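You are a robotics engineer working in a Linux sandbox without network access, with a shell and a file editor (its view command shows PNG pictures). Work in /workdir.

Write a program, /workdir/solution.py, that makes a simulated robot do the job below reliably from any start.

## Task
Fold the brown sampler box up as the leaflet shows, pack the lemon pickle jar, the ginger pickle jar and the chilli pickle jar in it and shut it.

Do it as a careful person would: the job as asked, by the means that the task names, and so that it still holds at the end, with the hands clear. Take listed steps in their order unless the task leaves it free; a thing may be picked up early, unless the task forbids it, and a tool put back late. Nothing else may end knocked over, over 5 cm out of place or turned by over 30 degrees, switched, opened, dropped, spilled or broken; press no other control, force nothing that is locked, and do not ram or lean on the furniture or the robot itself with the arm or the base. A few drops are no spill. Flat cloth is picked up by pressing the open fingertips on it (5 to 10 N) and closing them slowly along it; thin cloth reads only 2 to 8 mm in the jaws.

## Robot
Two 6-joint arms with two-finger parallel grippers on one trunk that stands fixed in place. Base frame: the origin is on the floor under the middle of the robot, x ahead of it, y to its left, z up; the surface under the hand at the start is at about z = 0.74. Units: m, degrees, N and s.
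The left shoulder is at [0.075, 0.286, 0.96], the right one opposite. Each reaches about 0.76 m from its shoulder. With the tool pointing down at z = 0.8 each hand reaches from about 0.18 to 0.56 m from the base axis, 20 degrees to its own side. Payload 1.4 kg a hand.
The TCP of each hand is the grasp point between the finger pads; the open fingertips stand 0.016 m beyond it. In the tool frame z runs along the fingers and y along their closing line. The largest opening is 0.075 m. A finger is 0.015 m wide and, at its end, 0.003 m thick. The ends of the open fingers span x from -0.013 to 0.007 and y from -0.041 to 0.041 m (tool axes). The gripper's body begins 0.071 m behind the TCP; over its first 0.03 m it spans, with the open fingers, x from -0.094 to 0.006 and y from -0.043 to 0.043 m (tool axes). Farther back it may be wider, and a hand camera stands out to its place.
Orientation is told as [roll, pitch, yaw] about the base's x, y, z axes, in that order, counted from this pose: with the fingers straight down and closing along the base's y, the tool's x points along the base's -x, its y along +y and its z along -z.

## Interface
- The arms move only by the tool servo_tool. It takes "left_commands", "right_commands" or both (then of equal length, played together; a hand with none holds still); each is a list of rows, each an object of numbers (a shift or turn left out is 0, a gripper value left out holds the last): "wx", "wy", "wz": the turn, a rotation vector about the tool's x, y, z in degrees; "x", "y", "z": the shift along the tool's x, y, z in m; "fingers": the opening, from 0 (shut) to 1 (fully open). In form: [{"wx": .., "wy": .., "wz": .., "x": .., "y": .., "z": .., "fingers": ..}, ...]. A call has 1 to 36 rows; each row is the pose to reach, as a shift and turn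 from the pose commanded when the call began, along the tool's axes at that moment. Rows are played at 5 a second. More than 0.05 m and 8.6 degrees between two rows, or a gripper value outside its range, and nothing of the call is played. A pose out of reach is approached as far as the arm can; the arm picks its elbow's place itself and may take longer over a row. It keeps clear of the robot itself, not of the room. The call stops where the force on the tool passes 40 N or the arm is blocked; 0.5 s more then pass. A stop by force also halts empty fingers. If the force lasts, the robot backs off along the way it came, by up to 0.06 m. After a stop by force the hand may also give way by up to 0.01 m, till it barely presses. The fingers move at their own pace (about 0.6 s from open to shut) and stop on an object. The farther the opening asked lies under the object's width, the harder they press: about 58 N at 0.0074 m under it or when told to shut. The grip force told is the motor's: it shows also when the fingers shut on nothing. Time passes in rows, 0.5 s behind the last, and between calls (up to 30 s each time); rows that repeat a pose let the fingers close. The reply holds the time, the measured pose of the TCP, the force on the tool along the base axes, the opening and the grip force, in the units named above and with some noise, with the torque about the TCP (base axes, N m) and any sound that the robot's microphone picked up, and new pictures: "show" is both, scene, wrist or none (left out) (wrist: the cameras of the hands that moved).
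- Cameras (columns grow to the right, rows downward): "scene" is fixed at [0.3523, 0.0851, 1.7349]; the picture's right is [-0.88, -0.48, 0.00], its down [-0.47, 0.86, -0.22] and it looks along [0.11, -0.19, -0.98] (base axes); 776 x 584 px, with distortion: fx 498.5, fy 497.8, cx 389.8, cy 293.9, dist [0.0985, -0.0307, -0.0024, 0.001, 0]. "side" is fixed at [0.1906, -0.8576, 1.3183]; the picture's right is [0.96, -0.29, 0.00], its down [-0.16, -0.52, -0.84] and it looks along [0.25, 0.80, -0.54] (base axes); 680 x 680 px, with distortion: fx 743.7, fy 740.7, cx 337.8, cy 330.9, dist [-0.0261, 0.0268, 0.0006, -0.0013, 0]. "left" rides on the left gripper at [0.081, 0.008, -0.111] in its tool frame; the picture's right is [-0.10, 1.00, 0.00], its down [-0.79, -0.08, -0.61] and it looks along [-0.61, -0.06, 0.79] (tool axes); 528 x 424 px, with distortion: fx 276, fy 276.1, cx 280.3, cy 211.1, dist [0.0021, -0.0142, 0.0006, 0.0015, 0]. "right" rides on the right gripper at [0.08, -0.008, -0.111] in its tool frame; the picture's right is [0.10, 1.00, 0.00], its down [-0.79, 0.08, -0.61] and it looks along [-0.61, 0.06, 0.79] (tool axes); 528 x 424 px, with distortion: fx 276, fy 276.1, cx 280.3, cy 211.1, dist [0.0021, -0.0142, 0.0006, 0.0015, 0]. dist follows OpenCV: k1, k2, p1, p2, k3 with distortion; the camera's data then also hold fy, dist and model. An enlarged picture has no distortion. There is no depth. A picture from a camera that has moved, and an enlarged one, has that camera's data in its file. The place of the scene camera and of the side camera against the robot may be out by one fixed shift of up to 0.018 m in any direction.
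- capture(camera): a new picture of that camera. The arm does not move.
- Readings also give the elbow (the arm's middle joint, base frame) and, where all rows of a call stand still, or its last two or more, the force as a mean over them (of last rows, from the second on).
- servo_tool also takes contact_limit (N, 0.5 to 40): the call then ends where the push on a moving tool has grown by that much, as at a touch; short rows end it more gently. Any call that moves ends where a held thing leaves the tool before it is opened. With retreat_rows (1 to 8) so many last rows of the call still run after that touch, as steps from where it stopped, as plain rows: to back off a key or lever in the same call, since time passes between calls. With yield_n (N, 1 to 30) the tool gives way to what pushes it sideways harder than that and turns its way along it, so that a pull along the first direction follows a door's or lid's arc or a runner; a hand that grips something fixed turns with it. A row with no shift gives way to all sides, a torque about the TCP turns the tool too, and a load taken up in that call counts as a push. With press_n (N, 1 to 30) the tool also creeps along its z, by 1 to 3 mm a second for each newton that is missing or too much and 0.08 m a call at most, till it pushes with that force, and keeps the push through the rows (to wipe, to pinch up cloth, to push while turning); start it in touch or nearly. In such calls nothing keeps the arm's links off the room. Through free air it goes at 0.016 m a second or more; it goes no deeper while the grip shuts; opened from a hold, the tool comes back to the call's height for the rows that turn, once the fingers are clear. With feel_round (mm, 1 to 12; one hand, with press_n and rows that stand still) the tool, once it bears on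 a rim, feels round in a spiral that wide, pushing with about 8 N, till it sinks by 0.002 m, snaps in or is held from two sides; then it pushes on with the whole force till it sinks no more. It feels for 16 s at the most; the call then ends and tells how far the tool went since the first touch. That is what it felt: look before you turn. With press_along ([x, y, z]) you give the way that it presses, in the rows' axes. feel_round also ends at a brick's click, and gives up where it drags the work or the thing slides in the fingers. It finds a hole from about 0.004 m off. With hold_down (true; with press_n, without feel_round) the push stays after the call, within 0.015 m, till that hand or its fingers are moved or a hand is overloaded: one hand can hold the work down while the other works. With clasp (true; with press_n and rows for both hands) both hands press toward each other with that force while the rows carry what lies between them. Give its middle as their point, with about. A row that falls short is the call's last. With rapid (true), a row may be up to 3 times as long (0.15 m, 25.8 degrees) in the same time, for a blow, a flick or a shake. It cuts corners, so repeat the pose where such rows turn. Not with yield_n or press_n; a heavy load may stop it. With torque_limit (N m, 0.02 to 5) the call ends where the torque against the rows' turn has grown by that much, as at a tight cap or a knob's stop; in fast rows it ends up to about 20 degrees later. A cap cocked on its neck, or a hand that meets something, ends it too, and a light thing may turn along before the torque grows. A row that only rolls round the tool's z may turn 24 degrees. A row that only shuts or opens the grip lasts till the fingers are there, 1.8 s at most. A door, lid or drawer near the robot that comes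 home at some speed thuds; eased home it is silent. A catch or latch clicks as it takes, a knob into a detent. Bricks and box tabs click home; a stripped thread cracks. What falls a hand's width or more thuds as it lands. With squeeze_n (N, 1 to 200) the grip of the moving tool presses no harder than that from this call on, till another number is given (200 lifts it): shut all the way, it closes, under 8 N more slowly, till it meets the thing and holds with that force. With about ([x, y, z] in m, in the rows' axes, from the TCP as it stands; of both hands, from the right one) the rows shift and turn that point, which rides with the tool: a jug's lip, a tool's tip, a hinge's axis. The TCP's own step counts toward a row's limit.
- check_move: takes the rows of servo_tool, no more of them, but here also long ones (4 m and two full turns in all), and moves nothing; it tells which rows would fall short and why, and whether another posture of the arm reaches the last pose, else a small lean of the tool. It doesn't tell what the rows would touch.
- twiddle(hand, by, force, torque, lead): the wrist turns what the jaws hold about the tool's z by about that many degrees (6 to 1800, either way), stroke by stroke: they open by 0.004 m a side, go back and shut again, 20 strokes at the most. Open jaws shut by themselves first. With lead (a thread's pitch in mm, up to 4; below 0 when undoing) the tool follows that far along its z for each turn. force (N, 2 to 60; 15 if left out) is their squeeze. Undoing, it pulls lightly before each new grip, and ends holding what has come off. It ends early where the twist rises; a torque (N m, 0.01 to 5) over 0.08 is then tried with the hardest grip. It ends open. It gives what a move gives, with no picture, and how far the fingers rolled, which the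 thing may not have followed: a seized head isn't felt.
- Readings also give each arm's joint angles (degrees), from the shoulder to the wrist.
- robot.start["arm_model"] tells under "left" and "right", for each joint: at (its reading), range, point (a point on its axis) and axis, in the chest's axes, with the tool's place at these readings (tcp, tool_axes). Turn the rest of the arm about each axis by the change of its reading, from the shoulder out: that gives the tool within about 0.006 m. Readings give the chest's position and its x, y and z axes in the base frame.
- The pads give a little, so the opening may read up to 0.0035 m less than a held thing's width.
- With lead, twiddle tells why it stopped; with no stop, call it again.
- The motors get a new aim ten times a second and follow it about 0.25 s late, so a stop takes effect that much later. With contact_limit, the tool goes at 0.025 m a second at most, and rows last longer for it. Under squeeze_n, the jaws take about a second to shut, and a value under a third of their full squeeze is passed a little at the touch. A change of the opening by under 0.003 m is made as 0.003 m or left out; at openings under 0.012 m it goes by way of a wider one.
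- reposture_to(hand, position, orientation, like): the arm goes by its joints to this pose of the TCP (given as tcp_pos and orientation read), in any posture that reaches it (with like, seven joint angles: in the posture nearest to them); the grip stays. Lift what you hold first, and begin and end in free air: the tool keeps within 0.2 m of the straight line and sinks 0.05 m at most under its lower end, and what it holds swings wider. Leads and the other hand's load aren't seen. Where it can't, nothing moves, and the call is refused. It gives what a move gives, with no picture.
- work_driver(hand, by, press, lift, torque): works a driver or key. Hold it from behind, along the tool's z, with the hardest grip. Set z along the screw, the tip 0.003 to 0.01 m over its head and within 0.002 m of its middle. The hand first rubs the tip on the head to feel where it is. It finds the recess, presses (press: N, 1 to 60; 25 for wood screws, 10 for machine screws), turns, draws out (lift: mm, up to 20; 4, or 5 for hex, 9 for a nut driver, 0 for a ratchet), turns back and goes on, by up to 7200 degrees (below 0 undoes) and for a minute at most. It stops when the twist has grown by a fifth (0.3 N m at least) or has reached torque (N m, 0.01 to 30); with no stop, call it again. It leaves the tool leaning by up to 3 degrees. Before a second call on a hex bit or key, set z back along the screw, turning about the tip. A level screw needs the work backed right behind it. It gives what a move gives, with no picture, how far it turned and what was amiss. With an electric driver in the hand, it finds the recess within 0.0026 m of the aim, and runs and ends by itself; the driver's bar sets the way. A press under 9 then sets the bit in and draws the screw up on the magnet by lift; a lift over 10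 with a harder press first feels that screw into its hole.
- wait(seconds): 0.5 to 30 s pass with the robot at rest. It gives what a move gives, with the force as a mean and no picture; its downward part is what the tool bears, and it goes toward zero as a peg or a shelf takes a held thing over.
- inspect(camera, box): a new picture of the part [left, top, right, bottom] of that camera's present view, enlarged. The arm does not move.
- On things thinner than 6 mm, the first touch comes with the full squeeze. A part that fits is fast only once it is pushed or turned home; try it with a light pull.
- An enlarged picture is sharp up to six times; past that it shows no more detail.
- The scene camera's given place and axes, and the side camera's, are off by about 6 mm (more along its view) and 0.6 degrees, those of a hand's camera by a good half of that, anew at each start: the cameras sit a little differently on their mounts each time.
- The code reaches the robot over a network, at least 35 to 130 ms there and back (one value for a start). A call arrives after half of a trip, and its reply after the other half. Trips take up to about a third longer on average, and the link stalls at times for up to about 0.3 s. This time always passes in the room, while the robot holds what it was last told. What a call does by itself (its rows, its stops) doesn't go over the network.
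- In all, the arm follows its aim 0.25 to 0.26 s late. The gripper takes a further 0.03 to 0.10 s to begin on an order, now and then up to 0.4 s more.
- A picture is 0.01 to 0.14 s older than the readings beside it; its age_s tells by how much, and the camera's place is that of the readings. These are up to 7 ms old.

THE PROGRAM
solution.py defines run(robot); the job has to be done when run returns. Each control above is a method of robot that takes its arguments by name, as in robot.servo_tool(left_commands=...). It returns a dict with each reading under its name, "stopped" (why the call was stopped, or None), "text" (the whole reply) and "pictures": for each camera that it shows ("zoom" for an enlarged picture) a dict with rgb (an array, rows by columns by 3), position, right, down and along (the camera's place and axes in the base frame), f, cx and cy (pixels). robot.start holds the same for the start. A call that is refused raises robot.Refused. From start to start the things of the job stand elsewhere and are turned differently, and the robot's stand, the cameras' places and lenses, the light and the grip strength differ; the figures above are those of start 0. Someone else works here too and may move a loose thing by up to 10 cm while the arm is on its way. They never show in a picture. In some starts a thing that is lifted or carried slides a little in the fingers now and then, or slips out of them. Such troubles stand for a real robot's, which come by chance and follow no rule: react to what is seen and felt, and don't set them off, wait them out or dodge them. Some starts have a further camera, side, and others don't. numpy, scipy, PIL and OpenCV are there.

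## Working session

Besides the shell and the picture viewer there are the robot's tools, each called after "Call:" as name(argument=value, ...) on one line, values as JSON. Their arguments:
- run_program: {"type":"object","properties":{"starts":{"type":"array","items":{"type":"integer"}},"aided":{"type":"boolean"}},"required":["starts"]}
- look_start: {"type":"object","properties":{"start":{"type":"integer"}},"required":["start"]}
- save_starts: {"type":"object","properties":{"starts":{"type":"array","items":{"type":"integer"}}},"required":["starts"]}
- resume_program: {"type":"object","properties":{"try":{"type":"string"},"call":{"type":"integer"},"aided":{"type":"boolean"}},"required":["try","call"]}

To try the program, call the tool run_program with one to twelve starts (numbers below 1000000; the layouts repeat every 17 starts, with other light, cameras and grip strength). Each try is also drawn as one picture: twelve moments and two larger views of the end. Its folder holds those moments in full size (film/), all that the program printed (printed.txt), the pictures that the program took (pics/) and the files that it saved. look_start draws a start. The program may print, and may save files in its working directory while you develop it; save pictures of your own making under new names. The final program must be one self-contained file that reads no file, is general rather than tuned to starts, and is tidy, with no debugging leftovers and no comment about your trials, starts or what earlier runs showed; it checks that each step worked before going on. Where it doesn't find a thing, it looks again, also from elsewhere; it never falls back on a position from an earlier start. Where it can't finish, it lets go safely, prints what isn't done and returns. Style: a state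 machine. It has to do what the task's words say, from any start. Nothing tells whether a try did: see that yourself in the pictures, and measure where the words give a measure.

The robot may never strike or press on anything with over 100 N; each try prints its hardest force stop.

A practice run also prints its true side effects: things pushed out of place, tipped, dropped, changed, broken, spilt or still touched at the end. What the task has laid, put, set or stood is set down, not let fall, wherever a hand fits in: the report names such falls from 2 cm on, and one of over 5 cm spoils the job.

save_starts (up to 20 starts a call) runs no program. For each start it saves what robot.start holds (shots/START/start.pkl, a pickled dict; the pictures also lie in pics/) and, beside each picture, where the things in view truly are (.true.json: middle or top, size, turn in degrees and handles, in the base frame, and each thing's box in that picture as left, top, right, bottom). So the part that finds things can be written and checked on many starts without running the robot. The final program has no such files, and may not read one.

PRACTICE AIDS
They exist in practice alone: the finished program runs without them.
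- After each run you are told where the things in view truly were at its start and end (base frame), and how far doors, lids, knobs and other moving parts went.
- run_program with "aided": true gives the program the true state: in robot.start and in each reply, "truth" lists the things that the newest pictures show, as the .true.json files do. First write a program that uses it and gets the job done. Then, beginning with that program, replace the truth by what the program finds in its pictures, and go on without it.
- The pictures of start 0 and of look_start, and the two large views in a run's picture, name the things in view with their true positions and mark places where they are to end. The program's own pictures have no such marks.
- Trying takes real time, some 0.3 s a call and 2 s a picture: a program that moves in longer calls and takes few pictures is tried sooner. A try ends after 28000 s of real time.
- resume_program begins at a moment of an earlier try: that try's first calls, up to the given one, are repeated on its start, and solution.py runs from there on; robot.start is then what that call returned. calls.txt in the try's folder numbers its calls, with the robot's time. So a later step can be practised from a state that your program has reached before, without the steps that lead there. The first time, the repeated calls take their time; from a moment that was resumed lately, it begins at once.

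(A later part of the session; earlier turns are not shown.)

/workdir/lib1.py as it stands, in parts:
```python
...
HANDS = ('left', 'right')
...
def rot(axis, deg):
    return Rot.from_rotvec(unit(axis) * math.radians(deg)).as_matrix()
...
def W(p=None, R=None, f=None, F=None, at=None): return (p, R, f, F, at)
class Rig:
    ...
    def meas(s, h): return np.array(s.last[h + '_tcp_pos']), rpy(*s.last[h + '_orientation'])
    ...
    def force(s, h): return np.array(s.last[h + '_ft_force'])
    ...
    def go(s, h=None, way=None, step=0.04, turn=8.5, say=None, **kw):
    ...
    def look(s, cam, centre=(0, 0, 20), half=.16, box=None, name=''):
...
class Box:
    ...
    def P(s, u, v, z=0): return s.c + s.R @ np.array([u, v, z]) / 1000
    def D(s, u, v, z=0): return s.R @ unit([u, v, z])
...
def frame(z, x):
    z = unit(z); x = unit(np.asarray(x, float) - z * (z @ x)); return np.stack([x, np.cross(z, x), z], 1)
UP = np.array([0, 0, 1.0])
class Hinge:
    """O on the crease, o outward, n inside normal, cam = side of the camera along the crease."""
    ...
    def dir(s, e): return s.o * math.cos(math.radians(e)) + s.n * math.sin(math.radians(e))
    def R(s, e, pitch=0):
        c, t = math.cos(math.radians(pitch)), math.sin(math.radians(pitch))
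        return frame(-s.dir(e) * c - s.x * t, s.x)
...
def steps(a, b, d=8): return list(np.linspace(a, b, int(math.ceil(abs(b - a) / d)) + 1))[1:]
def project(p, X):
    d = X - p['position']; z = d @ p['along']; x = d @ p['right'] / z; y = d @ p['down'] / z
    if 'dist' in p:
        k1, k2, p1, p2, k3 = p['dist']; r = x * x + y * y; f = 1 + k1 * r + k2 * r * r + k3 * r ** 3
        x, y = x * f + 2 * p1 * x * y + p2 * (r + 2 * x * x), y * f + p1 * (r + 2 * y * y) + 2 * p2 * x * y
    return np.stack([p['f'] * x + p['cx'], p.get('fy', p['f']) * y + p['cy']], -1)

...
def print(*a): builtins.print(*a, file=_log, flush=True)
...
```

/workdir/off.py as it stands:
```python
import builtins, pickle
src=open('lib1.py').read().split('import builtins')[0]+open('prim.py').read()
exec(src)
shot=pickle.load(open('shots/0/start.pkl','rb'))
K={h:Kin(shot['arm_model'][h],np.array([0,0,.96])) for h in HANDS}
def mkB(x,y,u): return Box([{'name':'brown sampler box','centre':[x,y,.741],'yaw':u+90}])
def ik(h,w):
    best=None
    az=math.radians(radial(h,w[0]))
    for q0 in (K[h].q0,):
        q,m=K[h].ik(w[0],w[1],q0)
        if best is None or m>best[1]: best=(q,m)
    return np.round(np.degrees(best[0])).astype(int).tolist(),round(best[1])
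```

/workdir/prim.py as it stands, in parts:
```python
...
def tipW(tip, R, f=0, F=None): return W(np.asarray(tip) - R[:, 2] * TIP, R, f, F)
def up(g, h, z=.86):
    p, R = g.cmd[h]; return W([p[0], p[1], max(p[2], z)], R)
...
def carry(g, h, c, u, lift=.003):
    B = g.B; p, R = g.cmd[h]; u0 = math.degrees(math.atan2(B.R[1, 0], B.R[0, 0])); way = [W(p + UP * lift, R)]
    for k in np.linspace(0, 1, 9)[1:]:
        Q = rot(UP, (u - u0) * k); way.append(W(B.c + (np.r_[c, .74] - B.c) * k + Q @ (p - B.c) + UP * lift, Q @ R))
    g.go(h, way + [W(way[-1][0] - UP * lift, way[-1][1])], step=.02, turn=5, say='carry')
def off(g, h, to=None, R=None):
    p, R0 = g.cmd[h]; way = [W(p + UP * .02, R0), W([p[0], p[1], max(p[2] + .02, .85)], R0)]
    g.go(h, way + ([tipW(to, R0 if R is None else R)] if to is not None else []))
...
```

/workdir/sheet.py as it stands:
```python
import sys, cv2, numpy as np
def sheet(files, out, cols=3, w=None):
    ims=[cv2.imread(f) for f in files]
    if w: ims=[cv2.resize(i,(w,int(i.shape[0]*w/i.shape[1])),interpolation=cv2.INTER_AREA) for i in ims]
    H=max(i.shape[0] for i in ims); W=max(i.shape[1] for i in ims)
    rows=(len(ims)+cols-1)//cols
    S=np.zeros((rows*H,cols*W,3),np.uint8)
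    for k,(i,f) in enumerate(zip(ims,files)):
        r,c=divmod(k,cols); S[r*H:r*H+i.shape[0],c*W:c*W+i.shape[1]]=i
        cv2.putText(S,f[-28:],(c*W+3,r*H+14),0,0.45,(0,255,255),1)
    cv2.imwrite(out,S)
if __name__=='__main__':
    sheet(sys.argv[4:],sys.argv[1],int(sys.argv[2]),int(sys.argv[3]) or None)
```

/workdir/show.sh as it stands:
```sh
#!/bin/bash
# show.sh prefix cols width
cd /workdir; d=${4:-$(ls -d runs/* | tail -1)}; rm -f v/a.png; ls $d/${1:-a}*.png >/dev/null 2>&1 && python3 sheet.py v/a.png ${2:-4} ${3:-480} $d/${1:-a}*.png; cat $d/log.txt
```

```bash
cd /workdir && python3 - <<'EOF'
exec(open('/workdir/off.py').read())
for h in ('left','right'):
 for (x,y) in ((.39,-.09),(.33,-.06),(.33,0.0),(.39,0.03),(.45,0.0)):
  out=[]
  for u in (30,45,60,75,90,105):
    B=mkB(x,y,u); best=[]
    for cam in (1,-1):
      H=Hinge(B.P(83,cam*50,5),B.D(1,0),UP,B.D(0,cam)); mx=-1
      for p in range(0,50,2):
        w=tipW(H.O,H.R(90,-p))
        if ik(h,w)[1]>2: mx=p
        elif mx>=0: break
      best.append(mx)
    out.append('%d:%s'%(u,best))
  print(h,x,y,' '.join(out))
EOF
```

```text
left 0.39 -0.09 30:[2, -1] 45:[6, -1] 60:[10, -1] 75:[16, -1] 90:[24, -1] 105:[36, 48]
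left 0.33 -0.06 30:[16, -1] 45:[20, -1] 60:[24, -1] 75:[30, -1] 90:[40, -1] 105:[48, 48]
left 0.33 0.0 30:[24, -1] 45:[26, -1] 60:[30, -1] 75:[36, -1] 90:[44, -1] 105:[48, 48]
left 0.39 0.03 30:[18, -1] 45:[20, -1] 60:[24, -1] 75:[28, -1] 90:[36, -1] 105:[44, -1]
left 0.45 0.0 30:[2, -1] 45:[6, -1] 60:[10, -1] 75:[16, -1] 90:[22, -1] 105:[30, -1]
right 0.39 -0.09 30:[48, 48] 45:[44, 48] 60:[32, 48] 75:[28, -1] 90:[26, -1] 105:[26, -1]
right 0.33 -0.06 30:[48, 48] 45:[48, 48] 60:[48, 48] 75:[38, 48] 90:[34, -1] 105:[32, -1]
right 0.33 0.0 30:[48, 34] 45:[48, 48] 60:[40, 48] 75:[28, 48] 90:[24, -1] 105:[22, -1]
right 0.39 0.03 30:[48, -1] 45:[-1, -1] 60:[-1, 42] 75:[-1, 48] 90:[4, -1] 105:[6, -1]
right 0.45 0.0 30:[-1, -1] 45:[-1, -1] 60:[-1, 46] 75:[-1, -1] 90:[-1, -1] 105:[2, -1]
```

```bash
cd /workdir && tail -8 runs/038_start0/calls.txt | tr '\n' ';'; cat > e14.py <<'EOF'
def main(robot):
    g=Rig(robot,0); B=g.B
    g.cmd['left']=g.meas('left')
    carry(g,'left',(.34,-.075),90,lift=.001); g.look('left'); B=g.B
    H=Hinge(B.P(86.5,0,1.5),B.D(1,0),UP,B.D(0,1))
    def at(v,z,f,p=0,u=83): return tipW(B.P(u,v,z),H.R(90,p),f/1000)
    g.go('left',[at(45,18,12,-20)]*2+[at(45,16,9,-24)],say='loose'); g.look('left')
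    for p,z in ((28,14),(31,12),(32,9),(32,5),(32,1),(32,-3),(32,-7),(32,-11),(32,-15)):
        g.go('left',[at(45,z+2,9,-p+1),at(45,z,9,-p)],say='press'); g.look('left')
        if g.force('left')[2]>30 or g.ang['wall top']>86: break
    g.look('side',(60,0,20),half=.1)
    g.go('left',[at(45,20,9,-26),at(45,20,25,-26),at(45,20,25,-26)],say='ease'); g.look('left'); g.look('side',(60,0,20),half=.1)
EOF
cat lib1.py prim.py e14.py > solution.py
```

```text
172 337.9 s servo_tool;173 338.1 s capture;174 340.1 s servo_tool;175 343.6 s servo_tool;176 346.2 s servo_tool;177 346.4 s inspect;178 346.5 s inspect;179 347.6 s servo_tool;
```

Call:
resume_program(try="038_start0", call=176, aided=true)

```text
start 0: the program ran to its end; ended at 359 s after 18 calls; force stops 0; side effects: sampler roll is still touched; picture: runs/047_start0/film.png
truly, at the start (base frame, m): brown sampler box middle [0.341, -0.12, 0.741], turned 148.0 degrees; lemon pickle jar middle [0.472, 0.058, 0.76], turned 74.0 degrees; brown sampler box inside top [0.34, -0.122, 0.743], turned 148.0 degrees; ginger pickle jar middle [0.641, -0.131, 0.76], turned -167.0 degrees; chilli pickle jar middle [0.616, 0.123, 0.76], turned -70.0 degrees; brown sampler box back wall middle [0.282, -0.215, 0.741], turned to -0.0 degrees (shut 90.0, open 0.0); brown sampler box left back ear middle [0.372, -0.27, 0.741], turned to 0.0 degrees (shut 90.0, open 0.0); brown sampler box left side middle [0.431, -0.176, 0.741], turned to 0.0 degrees (shut 90.0, open 0.0); brown sampler box lid middle [0.226, -0.305, 0.741], turned to 0.0 degrees (shut 90.0, open 0.0); brown sampler box right back ear middle [0.192, -0.158, 0.741], turned to 0.0 degrees (shut 90.0, open 0.0); brown sampler box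 left lid wing middle [0.306, -0.358, 0.741], turned to 0.0 degrees (shut 90.0, open 0.0); brown sampler box right front ear middle [0.31, 0.031, 0.741], turned to -0.0 degrees (shut 90.0, open 0.0); brown sampler box right side middle [0.25, -0.064, 0.741], turned to 0.0 degrees (shut 90.0, open 0.0); brown sampler box front wall middle [0.399, -0.026, 0.741], turned to -0.0 degrees (shut 90.0, open 0.0); brown sampler box left front ear middle [0.49, -0.081, 0.741], turned to -0.0 degrees (shut 90.0, open 0.0); brown sampler box right lid wing middle [0.143, -0.257, 0.741], turned to 0.0 degrees (shut 90.0, open 0.0)
truly, at the end (base frame, m): brown sampler box middle [0.341, -0.076, 0.742], turned -178.0 degrees; lemon pickle jar middle [0.521, 0.19, 0.76], turned 89.0 degrees; brown sampler box inside top [0.341, -0.078, 0.743], turned -178.0 degrees; ginger pickle jar middle [0.641, -0.131, 0.76], turned -167.0 degrees; chilli pickle jar middle [0.616, 0.123, 0.76], turned -70.0 degrees; brown sampler box right front ear middle [0.285, 0.005, 0.767], turned to 90.0 degrees (shut 90.0, open 0.0); brown sampler box front wall middle [0.338, 0.01, 0.766], turned to 90.5 degrees (shut 90.0, open 0.0); brown sampler box inner wall middle [0.338, 0.003, 0.767], turned to 95.4 degrees (shut 90.0, open 0.0); brown sampler box wall top middle [0.338, 0.006, 0.791], turned to 83.7 degrees (shut 90.0, open 0.0); brown sampler box left front ear middle [0.391, 0.009, 0.767], turned to 90.0 degrees (shut 90.0, open 0.0); brown sampler box right side middle [0.259, -0.079, 0.766], turned to 89.0 degrees (shut 90.0, open 0.0); brown sampler box lid middle [0.349, -0.293, 0.742], turned to -0.1 degrees (shut 90.0, open 0.0); brown sampler box left side middle [0.423, -0.073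, 0.766], turned to 89.0 degrees (shut 90.0, open 0.0); brown sampler box lid flap middle [0.352, -0.395, 0.742], turned to 0.0 degrees (shut 90.0, open 0.0); brown sampler box left lid wing middle [0.445, -0.293, 0.742], turned to 1.3 degrees (shut 90.0, open 0.0); brown sampler box right lid wing middle [0.253, -0.3, 0.742], turned to 0.6 degrees (shut 90.0, open 0.0)
truly, parts that move: brown sampler box back wall turns from 90 (shut) to 0 (open) degrees: -0 at the start, -1.2 to 0.1 on the way, -1.2 at the end; brown sampler box left back ear turns from 90 (shut) to 0 (open) degrees: 0 at the start, 0 to 82.3 on the way, 82.3 at the end; brown sampler box left side turns from 90 (shut) to 0 (open) degrees: 0 at the start, 0 to 89 on the way, 89 at the end; brown sampler box lid turns from 90 (shut) to 0 (open) degrees: 0 at the start, -0.3 to 0.1 on the way, -0.1 at the end; brown sampler box right back ear turns from 90 (shut) to 0 (open) degrees: 0 at the start, 0 to 73.6 on the way, 73.5 at the end; brown sampler box left lid wing turns from 90 (shut) to 0 (open) degrees: 0 at the start, 0 to 1.3 on the way, 1.3 at the end; brown sampler box right front ear turns from 90 (shut) to 0 (open) degrees: -0 at the start, -0 to 90 on the way, 90 at the end; brown sampler box right side turns from 90 (shut) to 0 (open) degrees: 0 at the start, 0 to 89 on the way, 89 at the end
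```

```bash
cd /workdir && ./show.sh a 5 320
```

```text
resumed 0.0005 /workdir/runs/038_start0/rec.pkl
carry   t349.3 l tip(107 97 20) z(-0.02 0.33 -0.94) F(-2 -6 3) T(-0.1 -0.0 -0.0) w8.6 g34
  >> 0  Lfe=90 Lside=88 Lwing=1 Rbe=74 Rfe=90 Rside=88 front=90 inner=113 top=67 box 341 -73 743 90 1
loose   t350.7 l tip(86 45 20) z(0.01 0.41 -0.91) F(2 3 9) T(-1.0 -0.1 -0.0) w9.2 g8
  >> 1   box 339 -72 743 -269 1
   ! stopped in row 1 (left hand): the held thing left the tool
press   t352.7 l tip(85 41 24) z(0.03 0.46 -0.89) F(2 2 21) T(-2.4 0.0 -0.0) w9.2 g9
  >> 2  inner=104 top=76 box 340 -72 746 -268 3
   ! heard: click, click
press   t354.0 l tip(86 41 29) z(0.04 0.51 -0.86) F(1 0 26) T(-3.4 0.1 0.1) w9.2 g9
  >> 3  inner=100 top=80 box 341 -73 750 -268 6
press   t355.2 l tip(88 43 27) z(0.04 0.53 -0.85) F(2 0 28) T(-3.4 0.2 0.0) w9.2 g8
  >> 4   box 341 -73 752 -268 7
press   t356.4 l tip(88 43 26) z(0.04 0.53 -0.85) F(-1 -0 30) T(-3.8 0.2 -0.0) w9.2 g8
  >> 5  inner=98 top=83
  >> 6  
ease    t358.2 l tip(88 44 23) z(0.03 0.44 -0.90) F(1 -1 6) T(-0.7 0.1 0.1) w25.1 g0
  >> 7  inner=95 top=84 box 341 -76 742 -268 0
  >> 8  
```

View /workdir/v/a.png

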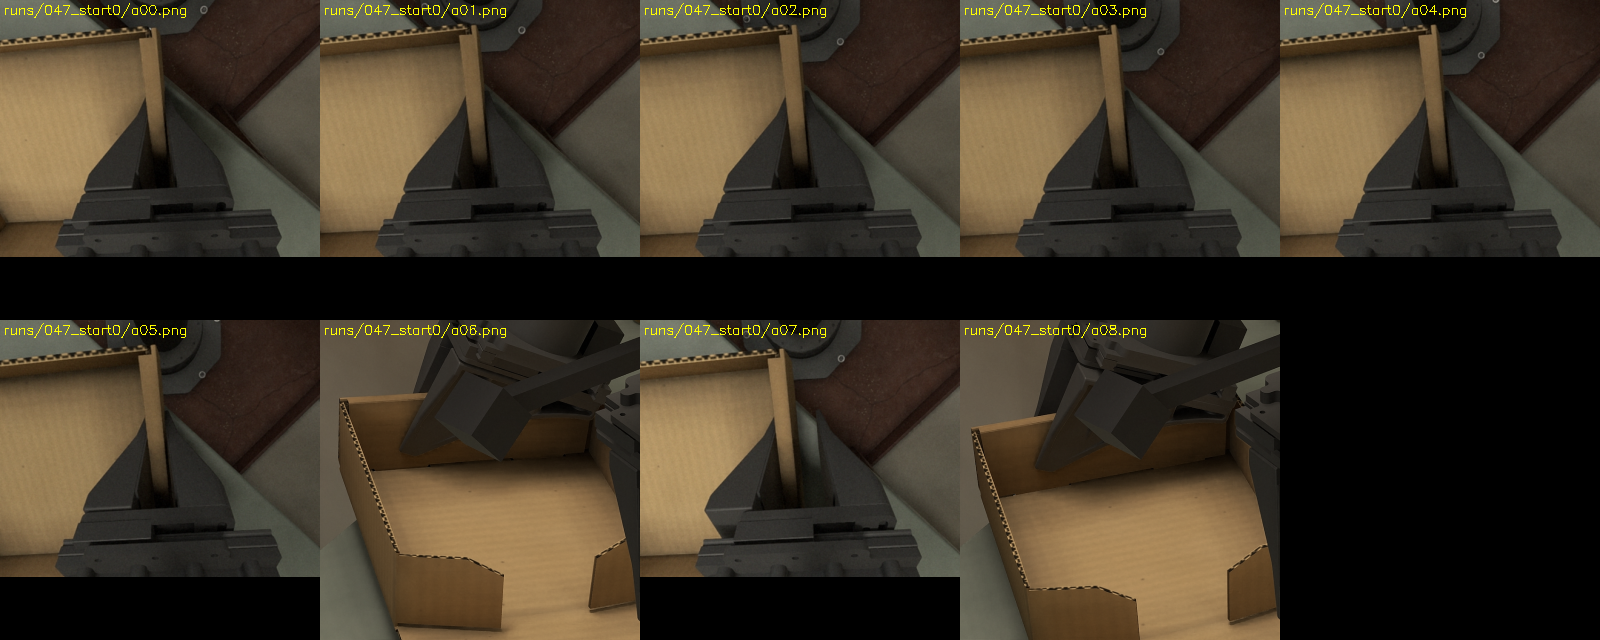

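```bash
cd /workdir
cat topview.py | head -30; ls runs/001*/ runs/002*/ | head -40
```

```text
import json,pickle,numpy as np,cv2
def proj(p,X):
    d=X-p['position']; x=d@p['right']; y=d@p['down']; z=d@p['along']; x=x/z;y=y/z
    if 'dist' in p:
        k1,k2,p1,p2,k3=p['dist']; r=x*x+y*y; f=1+k1*r+k2*r*r+k3*r**3
        x,y=x*f+2*p1*x*y+p2*(r+2*x*x),y*f+p1*(r+2*y*y)+2*p2*x*y
    return np.stack([p['f']*x+p['cx'],p.get('fy',p['f'])*y+p['cy']],-1)
if __name__=='__main__':
    ims=[]
    for i in range(17):
        s=pickle.load(open(f'shots/{i}/start.pkl','rb')); p=s['pictures']['scene']
        y,x=np.meshgrid(np.arange(.55,-.75,-.0032),np.arange(1.0,-.1,-.0032))
        uv=proj(p,np.stack([x,y,x*0+.74],-1)).astype(np.float32)
        im=cv2.remap(p['rgb'][:,:,::-1],uv[...,0],uv[...,1],cv2.INTER_LINEAR).copy()
        for yy in(.3,-.3):
            c=(int((.55-yy)/.0032),int((1-.06)/.0032)); cv2.circle(im,c,3,(0,255,0),-1); cv2.circle(im,c,int(.52/.0032),(0,200,0),1)
        cv2.putText(im,str(i),(5,20),0,.7,(0,255,255),2)
        ims.append(im)
    while len(ims)%5: ims.append(ims[0]*0)
    cv2.imwrite('v/a.png',np.vstack([np.hstack(ims[k:k+5]) for k in range(0,len(ims),5)]))
runs/002_start10/:
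calls.txt
film
film.png
pics
printed.txt
solution.pyls: cannot access 'runs/001*/': No such file or directory
```

```bash
cd /workdir && cat > rect.py <<'EOF'
import json,pickle,sys
exec(open('/workdir/off.py').read())
def truthB(i):
    import glob
    for f in glob.glob(f'shots/{i}/pics/*.true.json'):
        t=json.load(open(f))['things']
        if any(x['name']=='brown sampler box' for x in t): return Box(t)
def rect(p,B,s=2,u=(-360,220),v=(-160,160),z=3):
    U,V=np.meshgrid(np.arange(u[0],u[1],1/s),np.arange(v[1],v[0],-1/s))
    X=B.c+np.stack([U,V,U*0+z],-1)@B.R.T/1000
    uv=project(p,X).astype(np.float32)
    return cv2.remap(p['rgb'][:,:,::-1],uv[...,0],uv[...,1],cv2.INTER_CUBIC)
if __name__=='__main__':
    ims=[]
    for i in range(17):
        s=pickle.load(open(f'shots/{i}/start.pkl','rb')); im=rect(s['pictures']['scene'],truthB(i),.8).copy(); cv2.putText(im,str(i),(5,20),0,.7,(0,255,255),2); ims.append(im)
    while len(ims)%4: ims.append(ims[0]*0)
    cv2.imwrite('v/a.png',np.vstack([np.hstack(ims[k:k+4]) for k in range(0,len(ims),4)]))
EOF
python3 rect.py
```

```text
(no output)
```

View /workdir/v/a.png

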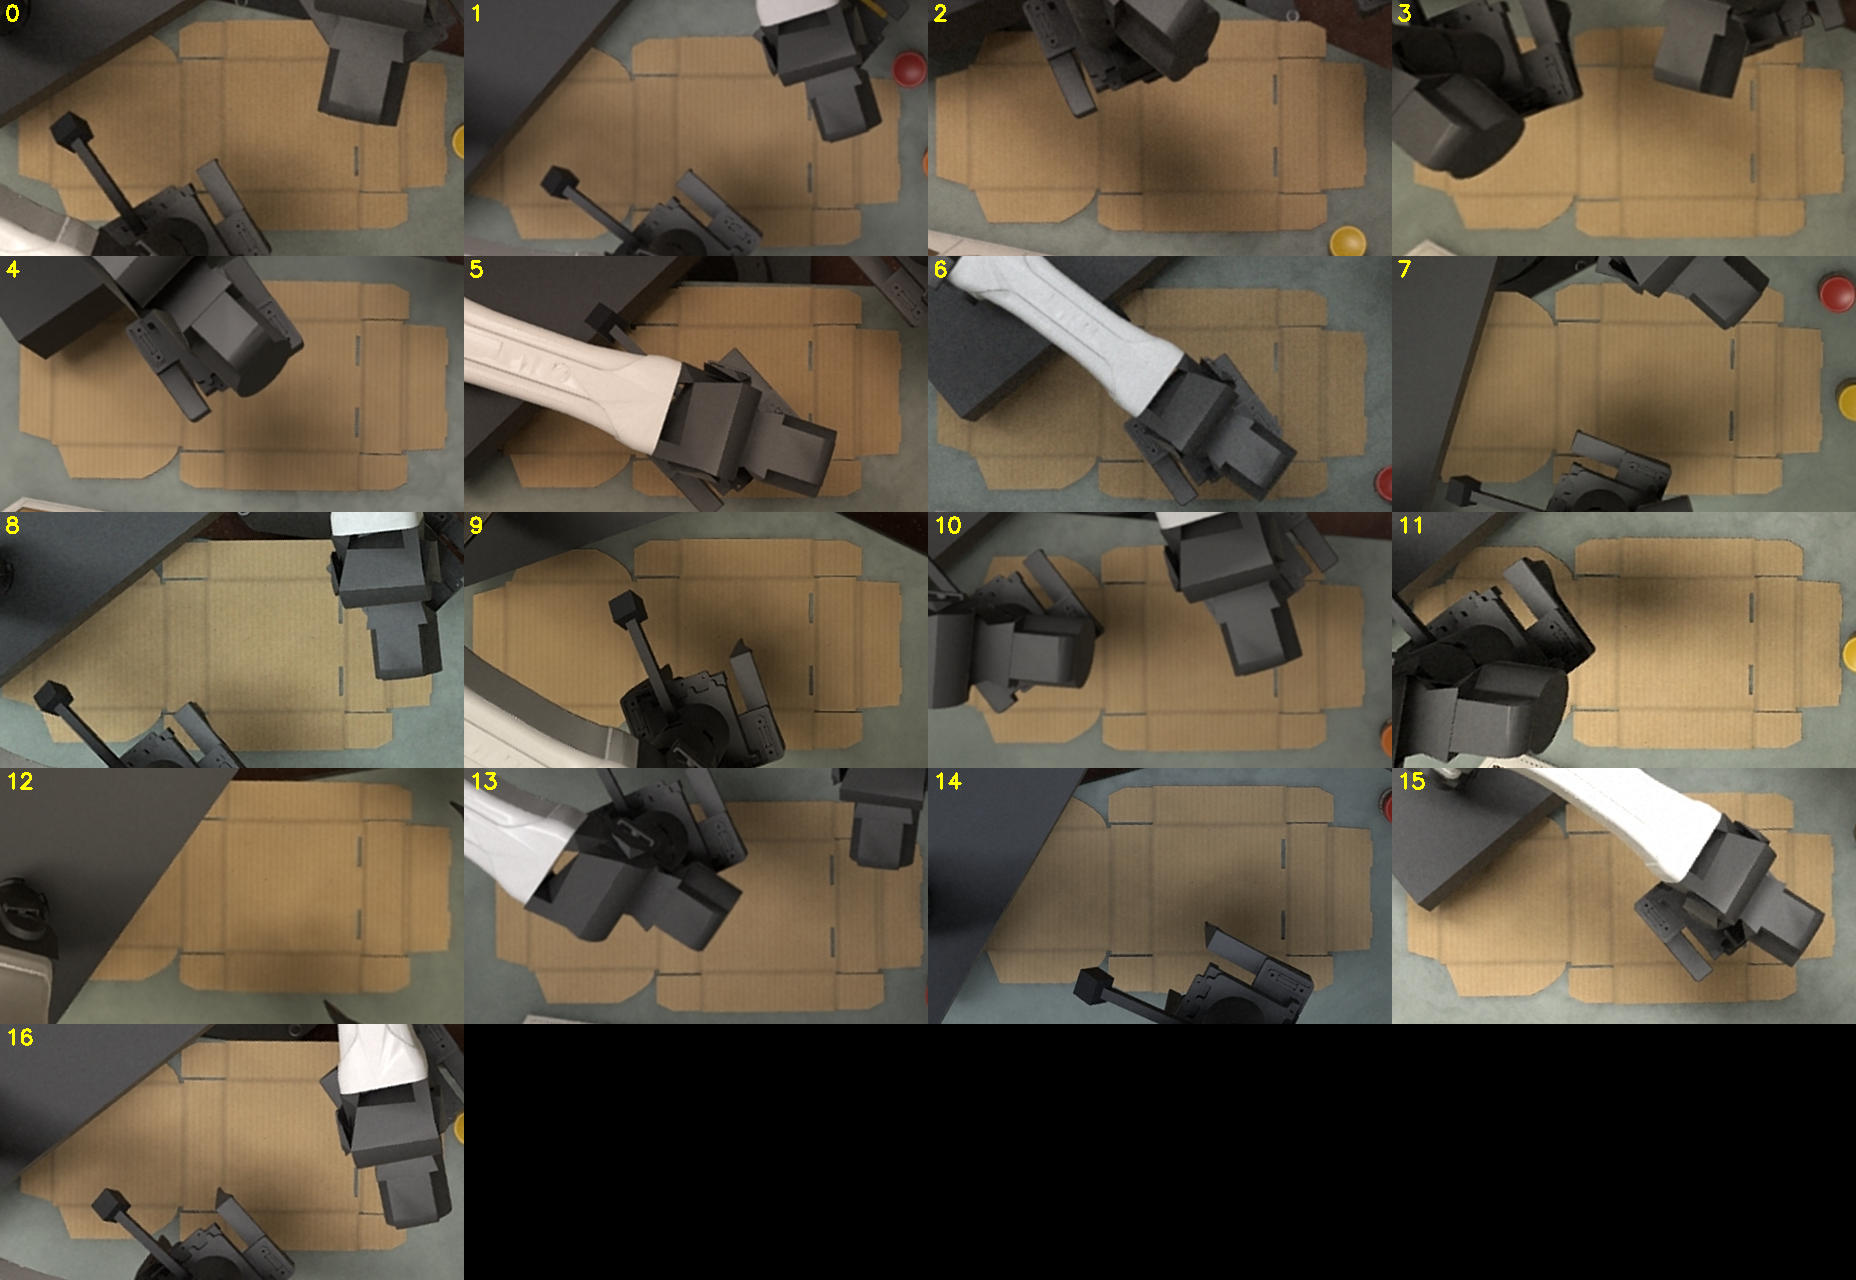

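```bash
cd /workdir && cat > srch.py <<'EOF'
exec(open('/workdir/off.py').read())
def wing(B,s,beta,sl=120):
    ax=B.D(-math.cos(math.radians(beta)),0,math.sin(math.radians(beta)))   # along lid, outward
    n=B.D(math.sin(math.radians(beta)),0,math.cos(math.radians(beta)))
    O=B.P(-118,s*77,39)+ax*sl/1000
    return O,B.D(0,s),n,ax
def sweep(h,ways):
    best=-99
    q=K[h].q0; m=99; qs=[]
    for w in ways:
        q,mm=K[h].ik(w[0],w[1],q); m=min(m,mm); qs.append(q)
        if m<-30: break
    return m,np.degrees(np.array(qs))
if __name__=='__main__':
  for (x,y,u) in ((.34,-.075,90),(.39,-.05,75),(.42,-.02,60),(.40,.0,90)):
    B=mkB(x,y,u)
    for beta in (30,60,90):
      out=[]
      for s in (1,-1):
        O,o,n,ax=wing(B,s,beta); res=[]
        for h in HANDS:
          for cam in (1,-1):
            for kap in (0,20,45,70,90,110):
                if cam==-1 and kap<45: continue
                ways=[]
                for a in np.arange(0,141,14):
                    d=o*math.cos(math.radians(a))+n*math.sin(math.radians(a))
                    z=-(ax*math.cos(math.radians(kap))+d*math.sin(math.radians(kap))); xx=cam*(ax*math.sin(math.radians(kap))-d*math.cos(math.radians(kap)))
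                    ways.append(tipW(O+d*.018,frame(z,xx)))
                m,_=sweep(h,ways); res.append((round(m),h[0],cam,kap))
        res.sort(reverse=True); out.append(res[:3])
      print(x,y,u,beta,'near',out[0],'far',out[1])
EOF
python3 srch.py
```

```text
0.34 -0.075 90 30 near [(7, 'r', -1, 45), (-35, 'l', 1, 110), (-40, 'r', 1, 20)] far [(-31, 'r', 1, 0), (-99, 'r', 1, 110), (-99, 'r', 1, 90)]
0.34 -0.075 90 60 near [(-19, 'r', -1, 45), (-31, 'l', 1, 110), (-38, 'l', 1, 90)] far [(-16, 'r', 1, 20), (-24, 'r', 1, 0), (-99, 'r', 1, 110)]
0.34 -0.075 90 90 near [(6, 'l', -1, 70), (3, 'l', -1, 45), (-6, 'l', -1, 90)] far [(3, 'r', 1, 0), (-99, 'r', 1, 110), (-99, 'r', 1, 90)]
0.39 -0.05 75 30 near [(-1, 'r', 1, 70), (-11, 'r', 1, 90), (-21, 'r', 1, 110)] far [(-8, 'r', 1, 20), (-35, 'r', 1, 0), (-35, 'r', -1, 45)]
0.39 -0.05 75 60 near [(0, 'r', 1, 45), (-4, 'r', 1, 20), (-20, 'r', 1, 70)] far [(0, 'r', 1, 20), (-1, 'r', 1, 0), (-46, 'r', -1, 45)]
0.39 -0.05 75 90 near [(3, 'r', 1, 20), (-1, 'r', 1, 0), (-26, 'r', 1, 45)] far [(11, 'r', 1, 0), (-99, 'r', 1, 110), (-99, 'r', 1, 90)]
0.42 -0.02 60 30 near [(9, 'r', 1, 70), (5, 'r', 1, 45), (-9, 'r', 1, 90)] far [(13, 'r', 1, 20), (10, 'r', 1, 0), (-17, 'r', -1, 45)]
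0.42 -0.02 60 60 near [(19, 'r', 1, 20), (17, 'r', 1, 0), (8, 'r', 1, 45)] far [(25, 'r', 1, 0), (18, 'r', 1, 20), (-59, 'r', -1, 70)]
0.42 -0.02 60 90 near [(22, 'r', 1, 0), (-5, 'r', 1, 20), (-30, 'r', 1, 90)] far [(11, 'r', 1, 0), (-99, 'r', 1, 110), (-99, 'r', 1, 90)]
0.4 0.0 90 30 near [(0, 'r', -1, 45), (-34, 'l', 1, 110), (-40, 'r', 1, 0)] far [(-40, 'r', 1, 0), (-99, 'r', 1, 110), (-99, 'r', 1, 90)]
0.4 0.0 90 60 near [(-14, 'r', 1, 45), (-27, 'l', -1, 110), (-28, 'r', -1, 45)] far [(-10, 'r', 1, 0), (-99, 'r', 1, 110), (-99, 'r', 1, 90)]
0.4 0.0 90 90 near [(-4, 'l', -1, 45), (-12, 'r', 1, 20), (-17, 'l', -1, 90)] far [(-99, 'r', 1, 110), (-99, 'r', 1, 90), (-99, 'r', 1, 70)]
```

```bash
cd /workdir && cat >> prim.py <<'EOF'
def cs(a): return math.cos(math.radians(a)), math.sin(math.radians(a))
def lidline(B, back, lid):
    """lid hinge point, direction along the lid, inside normal"""
    c, s = cs(back); O = B.P(-86.5 - 48.9 * c, 0, 1.5 + 48.9 * s); c, s = cs(back + lid)
    return O, B.D(-c, 0, s), B.D(s, 0, c)
def wingW(B, back, lid, s, a, kap, f, sl=122, r=20, out=0):
    O, ax, n = lidline(B, back, lid); c, t = cs(a); d = B.D(0, s) * c + n * t; ck, sk = cs(kap)
    R = frame(-(ax * ck + d * sk), ax * sk - d * ck)
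    return tipW(O + B.D(0, s) * .077 + ax * sl / 1000 + d * r / 1000 - R[:, 2] * out / 1000, R, f / 1000)
def tilt(g, h, a):
    B = g.B; p, R = g.cmd[h]; O = B.P(88, 0, 0)
    return [W(O + Q @ (p - O), Q @ R) for Q in [rot(B.D(0, 1), x) for x in steps(0, a, 4)]]
EOF
cat > e15.py <<'EOF'
def main(robot):
    g=Rig(robot,0); B=g.B
    H=Hinge(B.P(83.3,20,18),B.D(1,0),UP,B.D(0,1))
    g.go('left',[tipW(H.O+UP*.01+B.D(0,1)*.02,H.R(90,-10),.025),tipW(H.O,H.R(90,10),.025),W(f=0),W(f=0)],say='grasp'); g.look('left')
    carry(g,'left',(.40,-.04),75,lift=.001); g.look('left'); B=g.B
    flat=g.cmd['left']
    g.go('left',tilt(g,'left',6),say='tilt'); g.look('side',(-150,0,20),half=.22)
    F=Hinge(B.P(-86.5,25,1.5),B.D(-1,0),UP,B.D(0,1))
    def at(a,r,e): return tipW(F.O+F.dir(a)*r/1000+F.dir(a-90)*.003,F.R(e))
    g.go('right',[up(g,'right'),tipW(B.P(-360,25,110),F.R(70)),tipW(B.P(-360,25,40),F.R(50)),tipW(B.P(-355,25,8),F.R(50)),tipW(B.P(-318,25,8),F.R(50))],say='under'); g.look('right')
    g.go('left',[W(*flat),W(*flat,F=-UP*6)],say='flat'); g.look('right')
    g.go('right',[at(a,232-a*.5,50-a*.1) for a in steps(3,50)],say='50'); g.look('side',(-150,0,60),half=.22)
    g.go('right',[at(a,207-(a-50)*2.2,45+(a-50)*.2) for a in steps(50,94)],say='94'); g.look('side',(-150,0,60),half=.22)
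    g.go('right',[at(a,207-(a-50)*2.2,45+(a-50)*.2) for a in steps(94,45)],say='back'); g.look('side',(-150,0,60),half=.22)
    p,R=g.cmd['right']; g.go('right',[W(p-R[:,2]*.06,R)],say='off'); g.look('side',(-150,0,60),half=.22)
EOF
cat lib1.py prim.py e15.py > solution.py; tail -3 runs/047_start0/calls.txt
```

```text
192 358.2 s servo_tool
193 358.4 s inspect
194 358.5 s inspect
```

Call:
resume_program(try="047_start0", call=192, aided=true)

```text
start 0: the program ran to its end; ended at 377 s after 19 calls; force stops 0; side effects: sampler front is still touched; sampler inner is still touched; picture: runs/048_start0/film.png
truly, at the start (base frame, m): brown sampler box middle [0.341, -0.12, 0.741], turned 148.0 degrees; lemon pickle jar middle [0.472, 0.058, 0.76], turned 74.0 degrees; brown sampler box inside top [0.34, -0.122, 0.743], turned 148.0 degrees; ginger pickle jar middle [0.641, -0.131, 0.76], turned -167.0 degrees; chilli pickle jar middle [0.616, 0.123, 0.76], turned -70.0 degrees; brown sampler box back wall middle [0.282, -0.215, 0.741], turned to -0.0 degrees (shut 90.0, open 0.0); brown sampler box left back ear middle [0.372, -0.27, 0.741], turned to 0.0 degrees (shut 90.0, open 0.0); brown sampler box left side middle [0.431, -0.176, 0.741], turned to 0.0 degrees (shut 90.0, open 0.0); brown sampler box lid middle [0.226, -0.305, 0.741], turned to 0.0 degrees (shut 90.0, open 0.0); brown sampler box right back ear middle [0.192, -0.158, 0.741], turned to 0.0 degrees (shut 90.0, open 0.0); brown sampler box left lid wing middle [0.306, -0.358, 0.741], turned to 0.0 degrees (shut 90.0, open 0.0); brown sampler box right front ear middle [0.31, 0.031, 0.741], turned to -0.0 degrees (shut 90.0, open 0.0); brown sampler box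 right side middle [0.25, -0.064, 0.741], turned to 0.0 degrees (shut 90.0, open 0.0); brown sampler box front wall middle [0.399, -0.026, 0.741], turned to -0.0 degrees (shut 90.0, open 0.0); brown sampler box left front ear middle [0.49, -0.081, 0.741], turned to -0.0 degrees (shut 90.0, open 0.0); brown sampler box right lid wing middle [0.143, -0.257, 0.741], turned to 0.0 degrees (shut 90.0, open 0.0)
truly, at the end (base frame, m): brown sampler box middle [0.4, -0.034, 0.742], turned 165.0 degrees; lemon pickle jar middle [0.521, 0.19, 0.76], turned 89.0 degrees; brown sampler box inside top [0.4, -0.036, 0.743], turned 165.0 degrees; ginger pickle jar middle [0.641, -0.131, 0.76], turned -167.0 degrees; chilli pickle jar middle [0.616, 0.123, 0.76], turned -70.0 degrees; brown sampler box inner wall middle [0.42, 0.043, 0.767], turned to 96.8 degrees (shut 90.0, open 0.0); brown sampler box front wall middle [0.422, 0.049, 0.766], turned to 90.0 degrees (shut 90.0, open 0.0); brown sampler box right front ear middle [0.37, 0.06, 0.767], turned to 89.6 degrees (shut 90.0, open 0.0); brown sampler box wall top middle [0.421, 0.046, 0.791], turned to 83.8 degrees (shut 90.0, open 0.0); brown sampler box lid flap middle [0.334, -0.291, 0.871], turned to 1.2 degrees (shut 90.0, open 0.0); brown sampler box right side middle [0.321, -0.014, 0.766], turned to 89.0 degrees (shut 90.0, open 0.0); brown sampler box left side middle [0.48, -0.055, 0.766], turned to 89.0 degrees (shut 90.0, open 0.0); brown sampler box right back ear middle [0.324, -0.108, 0.766], turned to 73.4 degrees (shut 90.0, open 0.0); brown sampler box lid middle [0.352, -0.222, 0.799], turned to 45.0 degrees (shut 90.0, open 0.0); brown sampler box left back ear middle [0.431, -0.132, 0.767], turned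 to 82.0 degrees (shut 90.0, open 0.0); brown sampler box right lid wing middle [0.258, -0.199, 0.802], turned to 0.6 degrees (shut 90.0, open 0.0)
truly, parts that move: brown sampler box back wall turns from 90 (shut) to 0 (open) degrees: -0 at the start, -1.2 to 6.1 on the way, 6.1 at the end; brown sampler box left back ear turns from 90 (shut) to 0 (open) degrees: 0 at the start, 0 to 82.3 on the way, 82 at the end; brown sampler box left side turns from 90 (shut) to 0 (open) degrees: 0 at the start, 0 to 89 on the way, 89 at the end; brown sampler box lid turns from 90 (shut) to 0 (open) degrees: 0 at the start, -0.9 to 107.7 on the way, 45 at the end; brown sampler box right back ear turns from 90 (shut) to 0 (open) degrees: 0 at the start, 0 to 73.6 on the way, 73.4 at the end; brown sampler box left lid wing turns from 90 (shut) to 0 (open) degrees: 0 at the start, 0 to 1.3 on the way, 1.3 at the end; brown sampler box right front ear turns from 90 (shut) to 0 (open) degrees: -0 at the start, -0 to 90 on the way, 89.6 at the end; brown sampler box right side turns from 90 (shut) to 0 (open) degrees: 0 at the start, 0 to 89 on the way, 89 at the end
```

```bash
cd /workdir && ./show.sh a 5 320
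```

```text
resumed 0.0001 /workdir/runs/047_start0/rec.pkl
grasp   t361.1 l tip(85 21 15) z(0.00 -0.18 -0.98) F(-0 -1 0) T(0.0 -0.1 -0.0) w8.6 g58
  >> 0  Lfe=90 Lside=89 Lwing=1 Rfe=90 Rside=89 front=90 inner=97 top=84 box 342 -76 743 -267 1
carry   t363.9 l tip(119 -67 17) z(-0.05 -0.17 -0.98) F(4 5 1) T(0.0 -0.0 0.0) w8.6 g58
  >> 1  Rbe=73 box 402 -42 744 76 1
tilt    t365.1 l tip(89 22 15) z(-0.09 -0.17 -0.98) F(-1 -2 -2) T(0.0 -0.1 0.0) w8.6 g58
  >> 2   box 401 -39 751 75 6
under   t368.1 r tip(-324 15 5) z(0.63 0.01 -0.77) F(-4 -3 -1) T(0.0 -0.1 -0.0) w0.0 g43
  >> 3   box 403 -32 749 76 4
flat    t369.3 l tip(83 22 15) z(0.02 -0.17 -0.98) F(0 -6 5) T(0.4 0.1 0.0) w8.6 g58
  >> 4  lid=4 box 403 -33 742 76 1
50      t371.3 r tip(-233 23 156) z(0.70 -0.00 -0.72) F(-1 -2 -2) T(-0.1 0.0 0.0) w0.0 g44
  >> 5  flap=2 lid=45 box 401 -33 742 76 0
94      t373.4 r tip(-90 24 113) z(0.59 0.00 -0.80) F(-3 4 1) T(-0.0 -0.1 0.1) w0.0 g43
  >> 6  back=6 flap=1 lid=108
back    t375.6 r tip(-250 18 152) z(0.71 0.01 -0.70) F(0 3 1) T(0.0 0.1 -0.0) w0.0 g43
  >> 7  lid=54
off     t376.8 r tip(-293 16 195) z(0.72 0.01 -0.69) F(1 5 -0) T(-0.0 -0.1 -0.1) w0.0 g44
  >> 8  Lbe=82 lid=45
```

View /workdir/v/a.png

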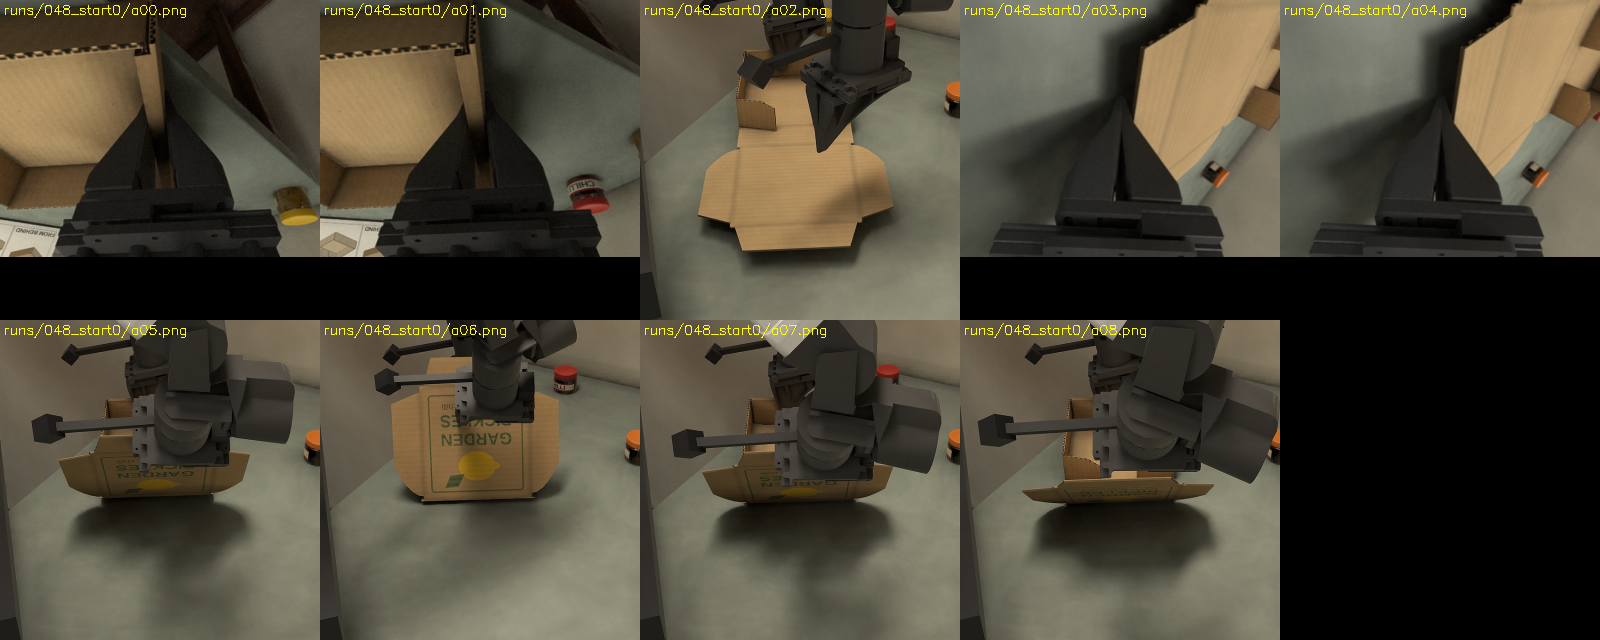

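```bash
cd /workdir
cat > e15.py <<'EOF'
def main(robot):
    g=Rig(robot,0); B=g.B
    R=frame(B.D(math.sin(math.radians(30)),0,-math.cos(math.radians(30))),B.D(-1,0))
    def T(s,u,vin,z,w,f=None): return tipW(B.P(u,s*(vin+w/2),z),R,(w if f is None else f)/1000)
    for s in (1,-1):
        g.go('right',[up(g,'right'),T(s,-120,38,80,60),T(s,-115,38,22,60)],say='by')
        g.go('right',[T(s,u,38,22,60) for u in (-95,-80,-65)]+[T(s,-50,45,22,50),T(s,-45,55,22,36)],say='push'); g.look('right')
        g.go('right',[T(s,-42,66,22,22),T(s,-42,76,22,7,0),T(s,-42,76,22,7,0),T(s,-42,76,22,7,0)],say='shut'); g.look('right')
        g.go('right',[T(s,-42,70,22,20),T(s,-42,70,70,20)],say='off'); g.look('right')
    flat=g.cmd['left']
    g.go('left',tilt(g,'left',6),say='tilt')
    F=Hinge(B.P(-86.5,25,1.5),B.D(-1,0),UP,B.D(0,1))
    def at(a,r,e): return tipW(F.O+F.dir(a)*r/1000+F.dir(a-90)*.003,F.R(e))
    g.go('right',[up(g,'right'),tipW(B.P(-360,25,110),F.R(70)),tipW(B.P(-360,25,40),F.R(50)),tipW(B.P(-355,25,8),F.R(50)),tipW(B.P(-318,25,8),F.R(50))],say='under'); g.look('right')
    g.go('left',[W(*flat),W(*flat,F=-UP*6)],say='flat'); g.look('right')
    g.go('right',[at(a,232-a*.5,50-a*.1) for a in steps(3,50)],say='50'); g.look('side',(-150,0,60),half=.22)
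    g.go('right',[at(a,207-(a-50)*2.2,45+(a-50)*.2) for a in steps(50,94)],say='94'); g.look('side',(-150,0,60),half=.22)
    g.go('right',[at(a,207-(a-50)*2.2,45+(a-50)*.2) for a in steps(94,45)],say='back'); g.look('side',(-150,0,60),half=.22)
    p,R=g.cmd['right']; g.go('right',[W(p-R[:,2]*.06,R)],say='off'); g.look('side',(-150,0,60),half=.22)
EOF
cat lib1.py prim.py e15.py > solution.py; sed -n '193,199p' runs/048_start0/calls.txt
```

```text
193 358.4 s capture
194 361.1 s servo_tool
195 361.2 s inspect
196 363.9 s servo_tool
197 364.0 s inspect
198 365.1 s servo_tool
199 365.2 s inspect
```

Call:
resume_program(try="048_start0", call=196, aided=true)

```text
start 0: the program ran to its end; ended at 394 s after 28 calls; force stops 0; side effects: sampler front is still touched; sampler inner is still touched; picture: runs/049_start0/film.png
truly, at the start (base frame, m): brown sampler box middle [0.341, -0.12, 0.741], turned 148.0 degrees; lemon pickle jar middle [0.472, 0.058, 0.76], turned 74.0 degrees; brown sampler box inside top [0.34, -0.122, 0.743], turned 148.0 degrees; ginger pickle jar middle [0.641, -0.131, 0.76], turned -167.0 degrees; chilli pickle jar middle [0.616, 0.123, 0.76], turned -70.0 degrees; brown sampler box back wall middle [0.282, -0.215, 0.741], turned to -0.0 degrees (shut 90.0, open 0.0); brown sampler box left back ear middle [0.372, -0.27, 0.741], turned to 0.0 degrees (shut 90.0, open 0.0); brown sampler box left side middle [0.431, -0.176, 0.741], turned to 0.0 degrees (shut 90.0, open 0.0); brown sampler box lid middle [0.226, -0.305, 0.741], turned to 0.0 degrees (shut 90.0, open 0.0); brown sampler box right back ear middle [0.192, -0.158, 0.741], turned to 0.0 degrees (shut 90.0, open 0.0); brown sampler box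 left lid wing middle [0.306, -0.358, 0.741], turned to 0.0 degrees (shut 90.0, open 0.0); brown sampler box right front ear middle [0.31, 0.031, 0.741], turned to -0.0 degrees (shut 90.0, open 0.0); brown sampler box right side middle [0.25, -0.064, 0.741], turned to 0.0 degrees (shut 90.0, open 0.0); brown sampler box front wall middle [0.399, -0.026, 0.741], turned to -0.0 degrees (shut 90.0, open 0.0); brown sampler box left front ear middle [0.49, -0.081, 0.741], turned to -0.0 degrees (shut 90.0, open 0.0); brown sampler box right lid wing middle [0.143, -0.257, 0.741], turned to 0.0 degrees (shut 90.0, open 0.0)
truly, at the end (base frame, m): brown sampler box middle [0.401, -0.035, 0.742], turned 165.0 degrees; lemon pickle jar middle [0.521, 0.19, 0.76], turned 89.0 degrees; brown sampler box inside top [0.401, -0.037, 0.743], turned 165.0 degrees; ginger pickle jar middle [0.641, -0.131, 0.76], turned -167.0 degrees; chilli pickle jar middle [0.616, 0.123, 0.76], turned -70.0 degrees; brown sampler box inner wall middle [0.421, 0.042, 0.767], turned to 96.8 degrees (shut 90.0, open 0.0); brown sampler box front wall middle [0.423, 0.049, 0.766], turned to 90.0 degrees (shut 90.0, open 0.0); brown sampler box right front ear middle [0.372, 0.058, 0.765], turned to 89.6 degrees (shut 90.0, open 0.0); brown sampler box wall top middle [0.422, 0.045, 0.791], turned to 83.7 degrees (shut 90.0, open 0.0); brown sampler box left front ear middle [0.473, 0.032, 0.767], turned to 89.6 degrees (shut 90.0, open 0.0); brown sampler box lid flap middle [0.334, -0.292, 0.871], turned to 1.2 degrees (shut 90.0, open 0.0); brown sampler box right side middle [0.323, -0.015, 0.766], turned to 91.3 degrees (shut 90.0, open 0.0); brown sampler box left side middle [0.48, -0.056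, 0.767], turned to 89.0 degrees (shut 90.0, open 0.0); brown sampler box right back ear middle [0.329, -0.102, 0.765], turned to 91.6 degrees (shut 90.0, open 0.0); brown sampler box left back ear middle [0.433, -0.128, 0.767], turned to 93.9 degrees (shut 90.0, open 0.0); brown sampler box lid middle [0.352, -0.223, 0.799], turned to 44.6 degrees (shut 90.0, open 0.0)
truly, parts that move: brown sampler box back wall turns from 90 (shut) to 0 (open) degrees: -0 at the start, -1.8 to 7.2 on the way, 7.2 at the end; brown sampler box left back ear turns from 90 (shut) to 0 (open) degrees: 0 at the start, 0 to 172.1 on the way, 93.9 at the end; brown sampler box left side turns from 90 (shut) to 0 (open) degrees: 0 at the start, 0 to 89 on the way, 89 at the end; brown sampler box lid turns from 90 (shut) to 0 (open) degrees: 0 at the start, -0.6 to 107.5 on the way, 44.6 at the end; brown sampler box right back ear turns from 90 (shut) to 0 (open) degrees: 0 at the start, 0 to 172.1 on the way, 91.6 at the end; brown sampler box left lid wing turns from 90 (shut) to 0 (open) degrees: 0 at the start, 0 to 1.3 on the way, 1.2 at the end; brown sampler box right front ear turns from 90 (shut) to 0 (open) degrees: -0 at the start, -0 to 90 on the way, 89.6 at the end; brown sampler box right side turns from 90 (shut) to 0 (open) degrees: 0 at the start, 0 to 91.4 on the way, 91.3 at the end
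```

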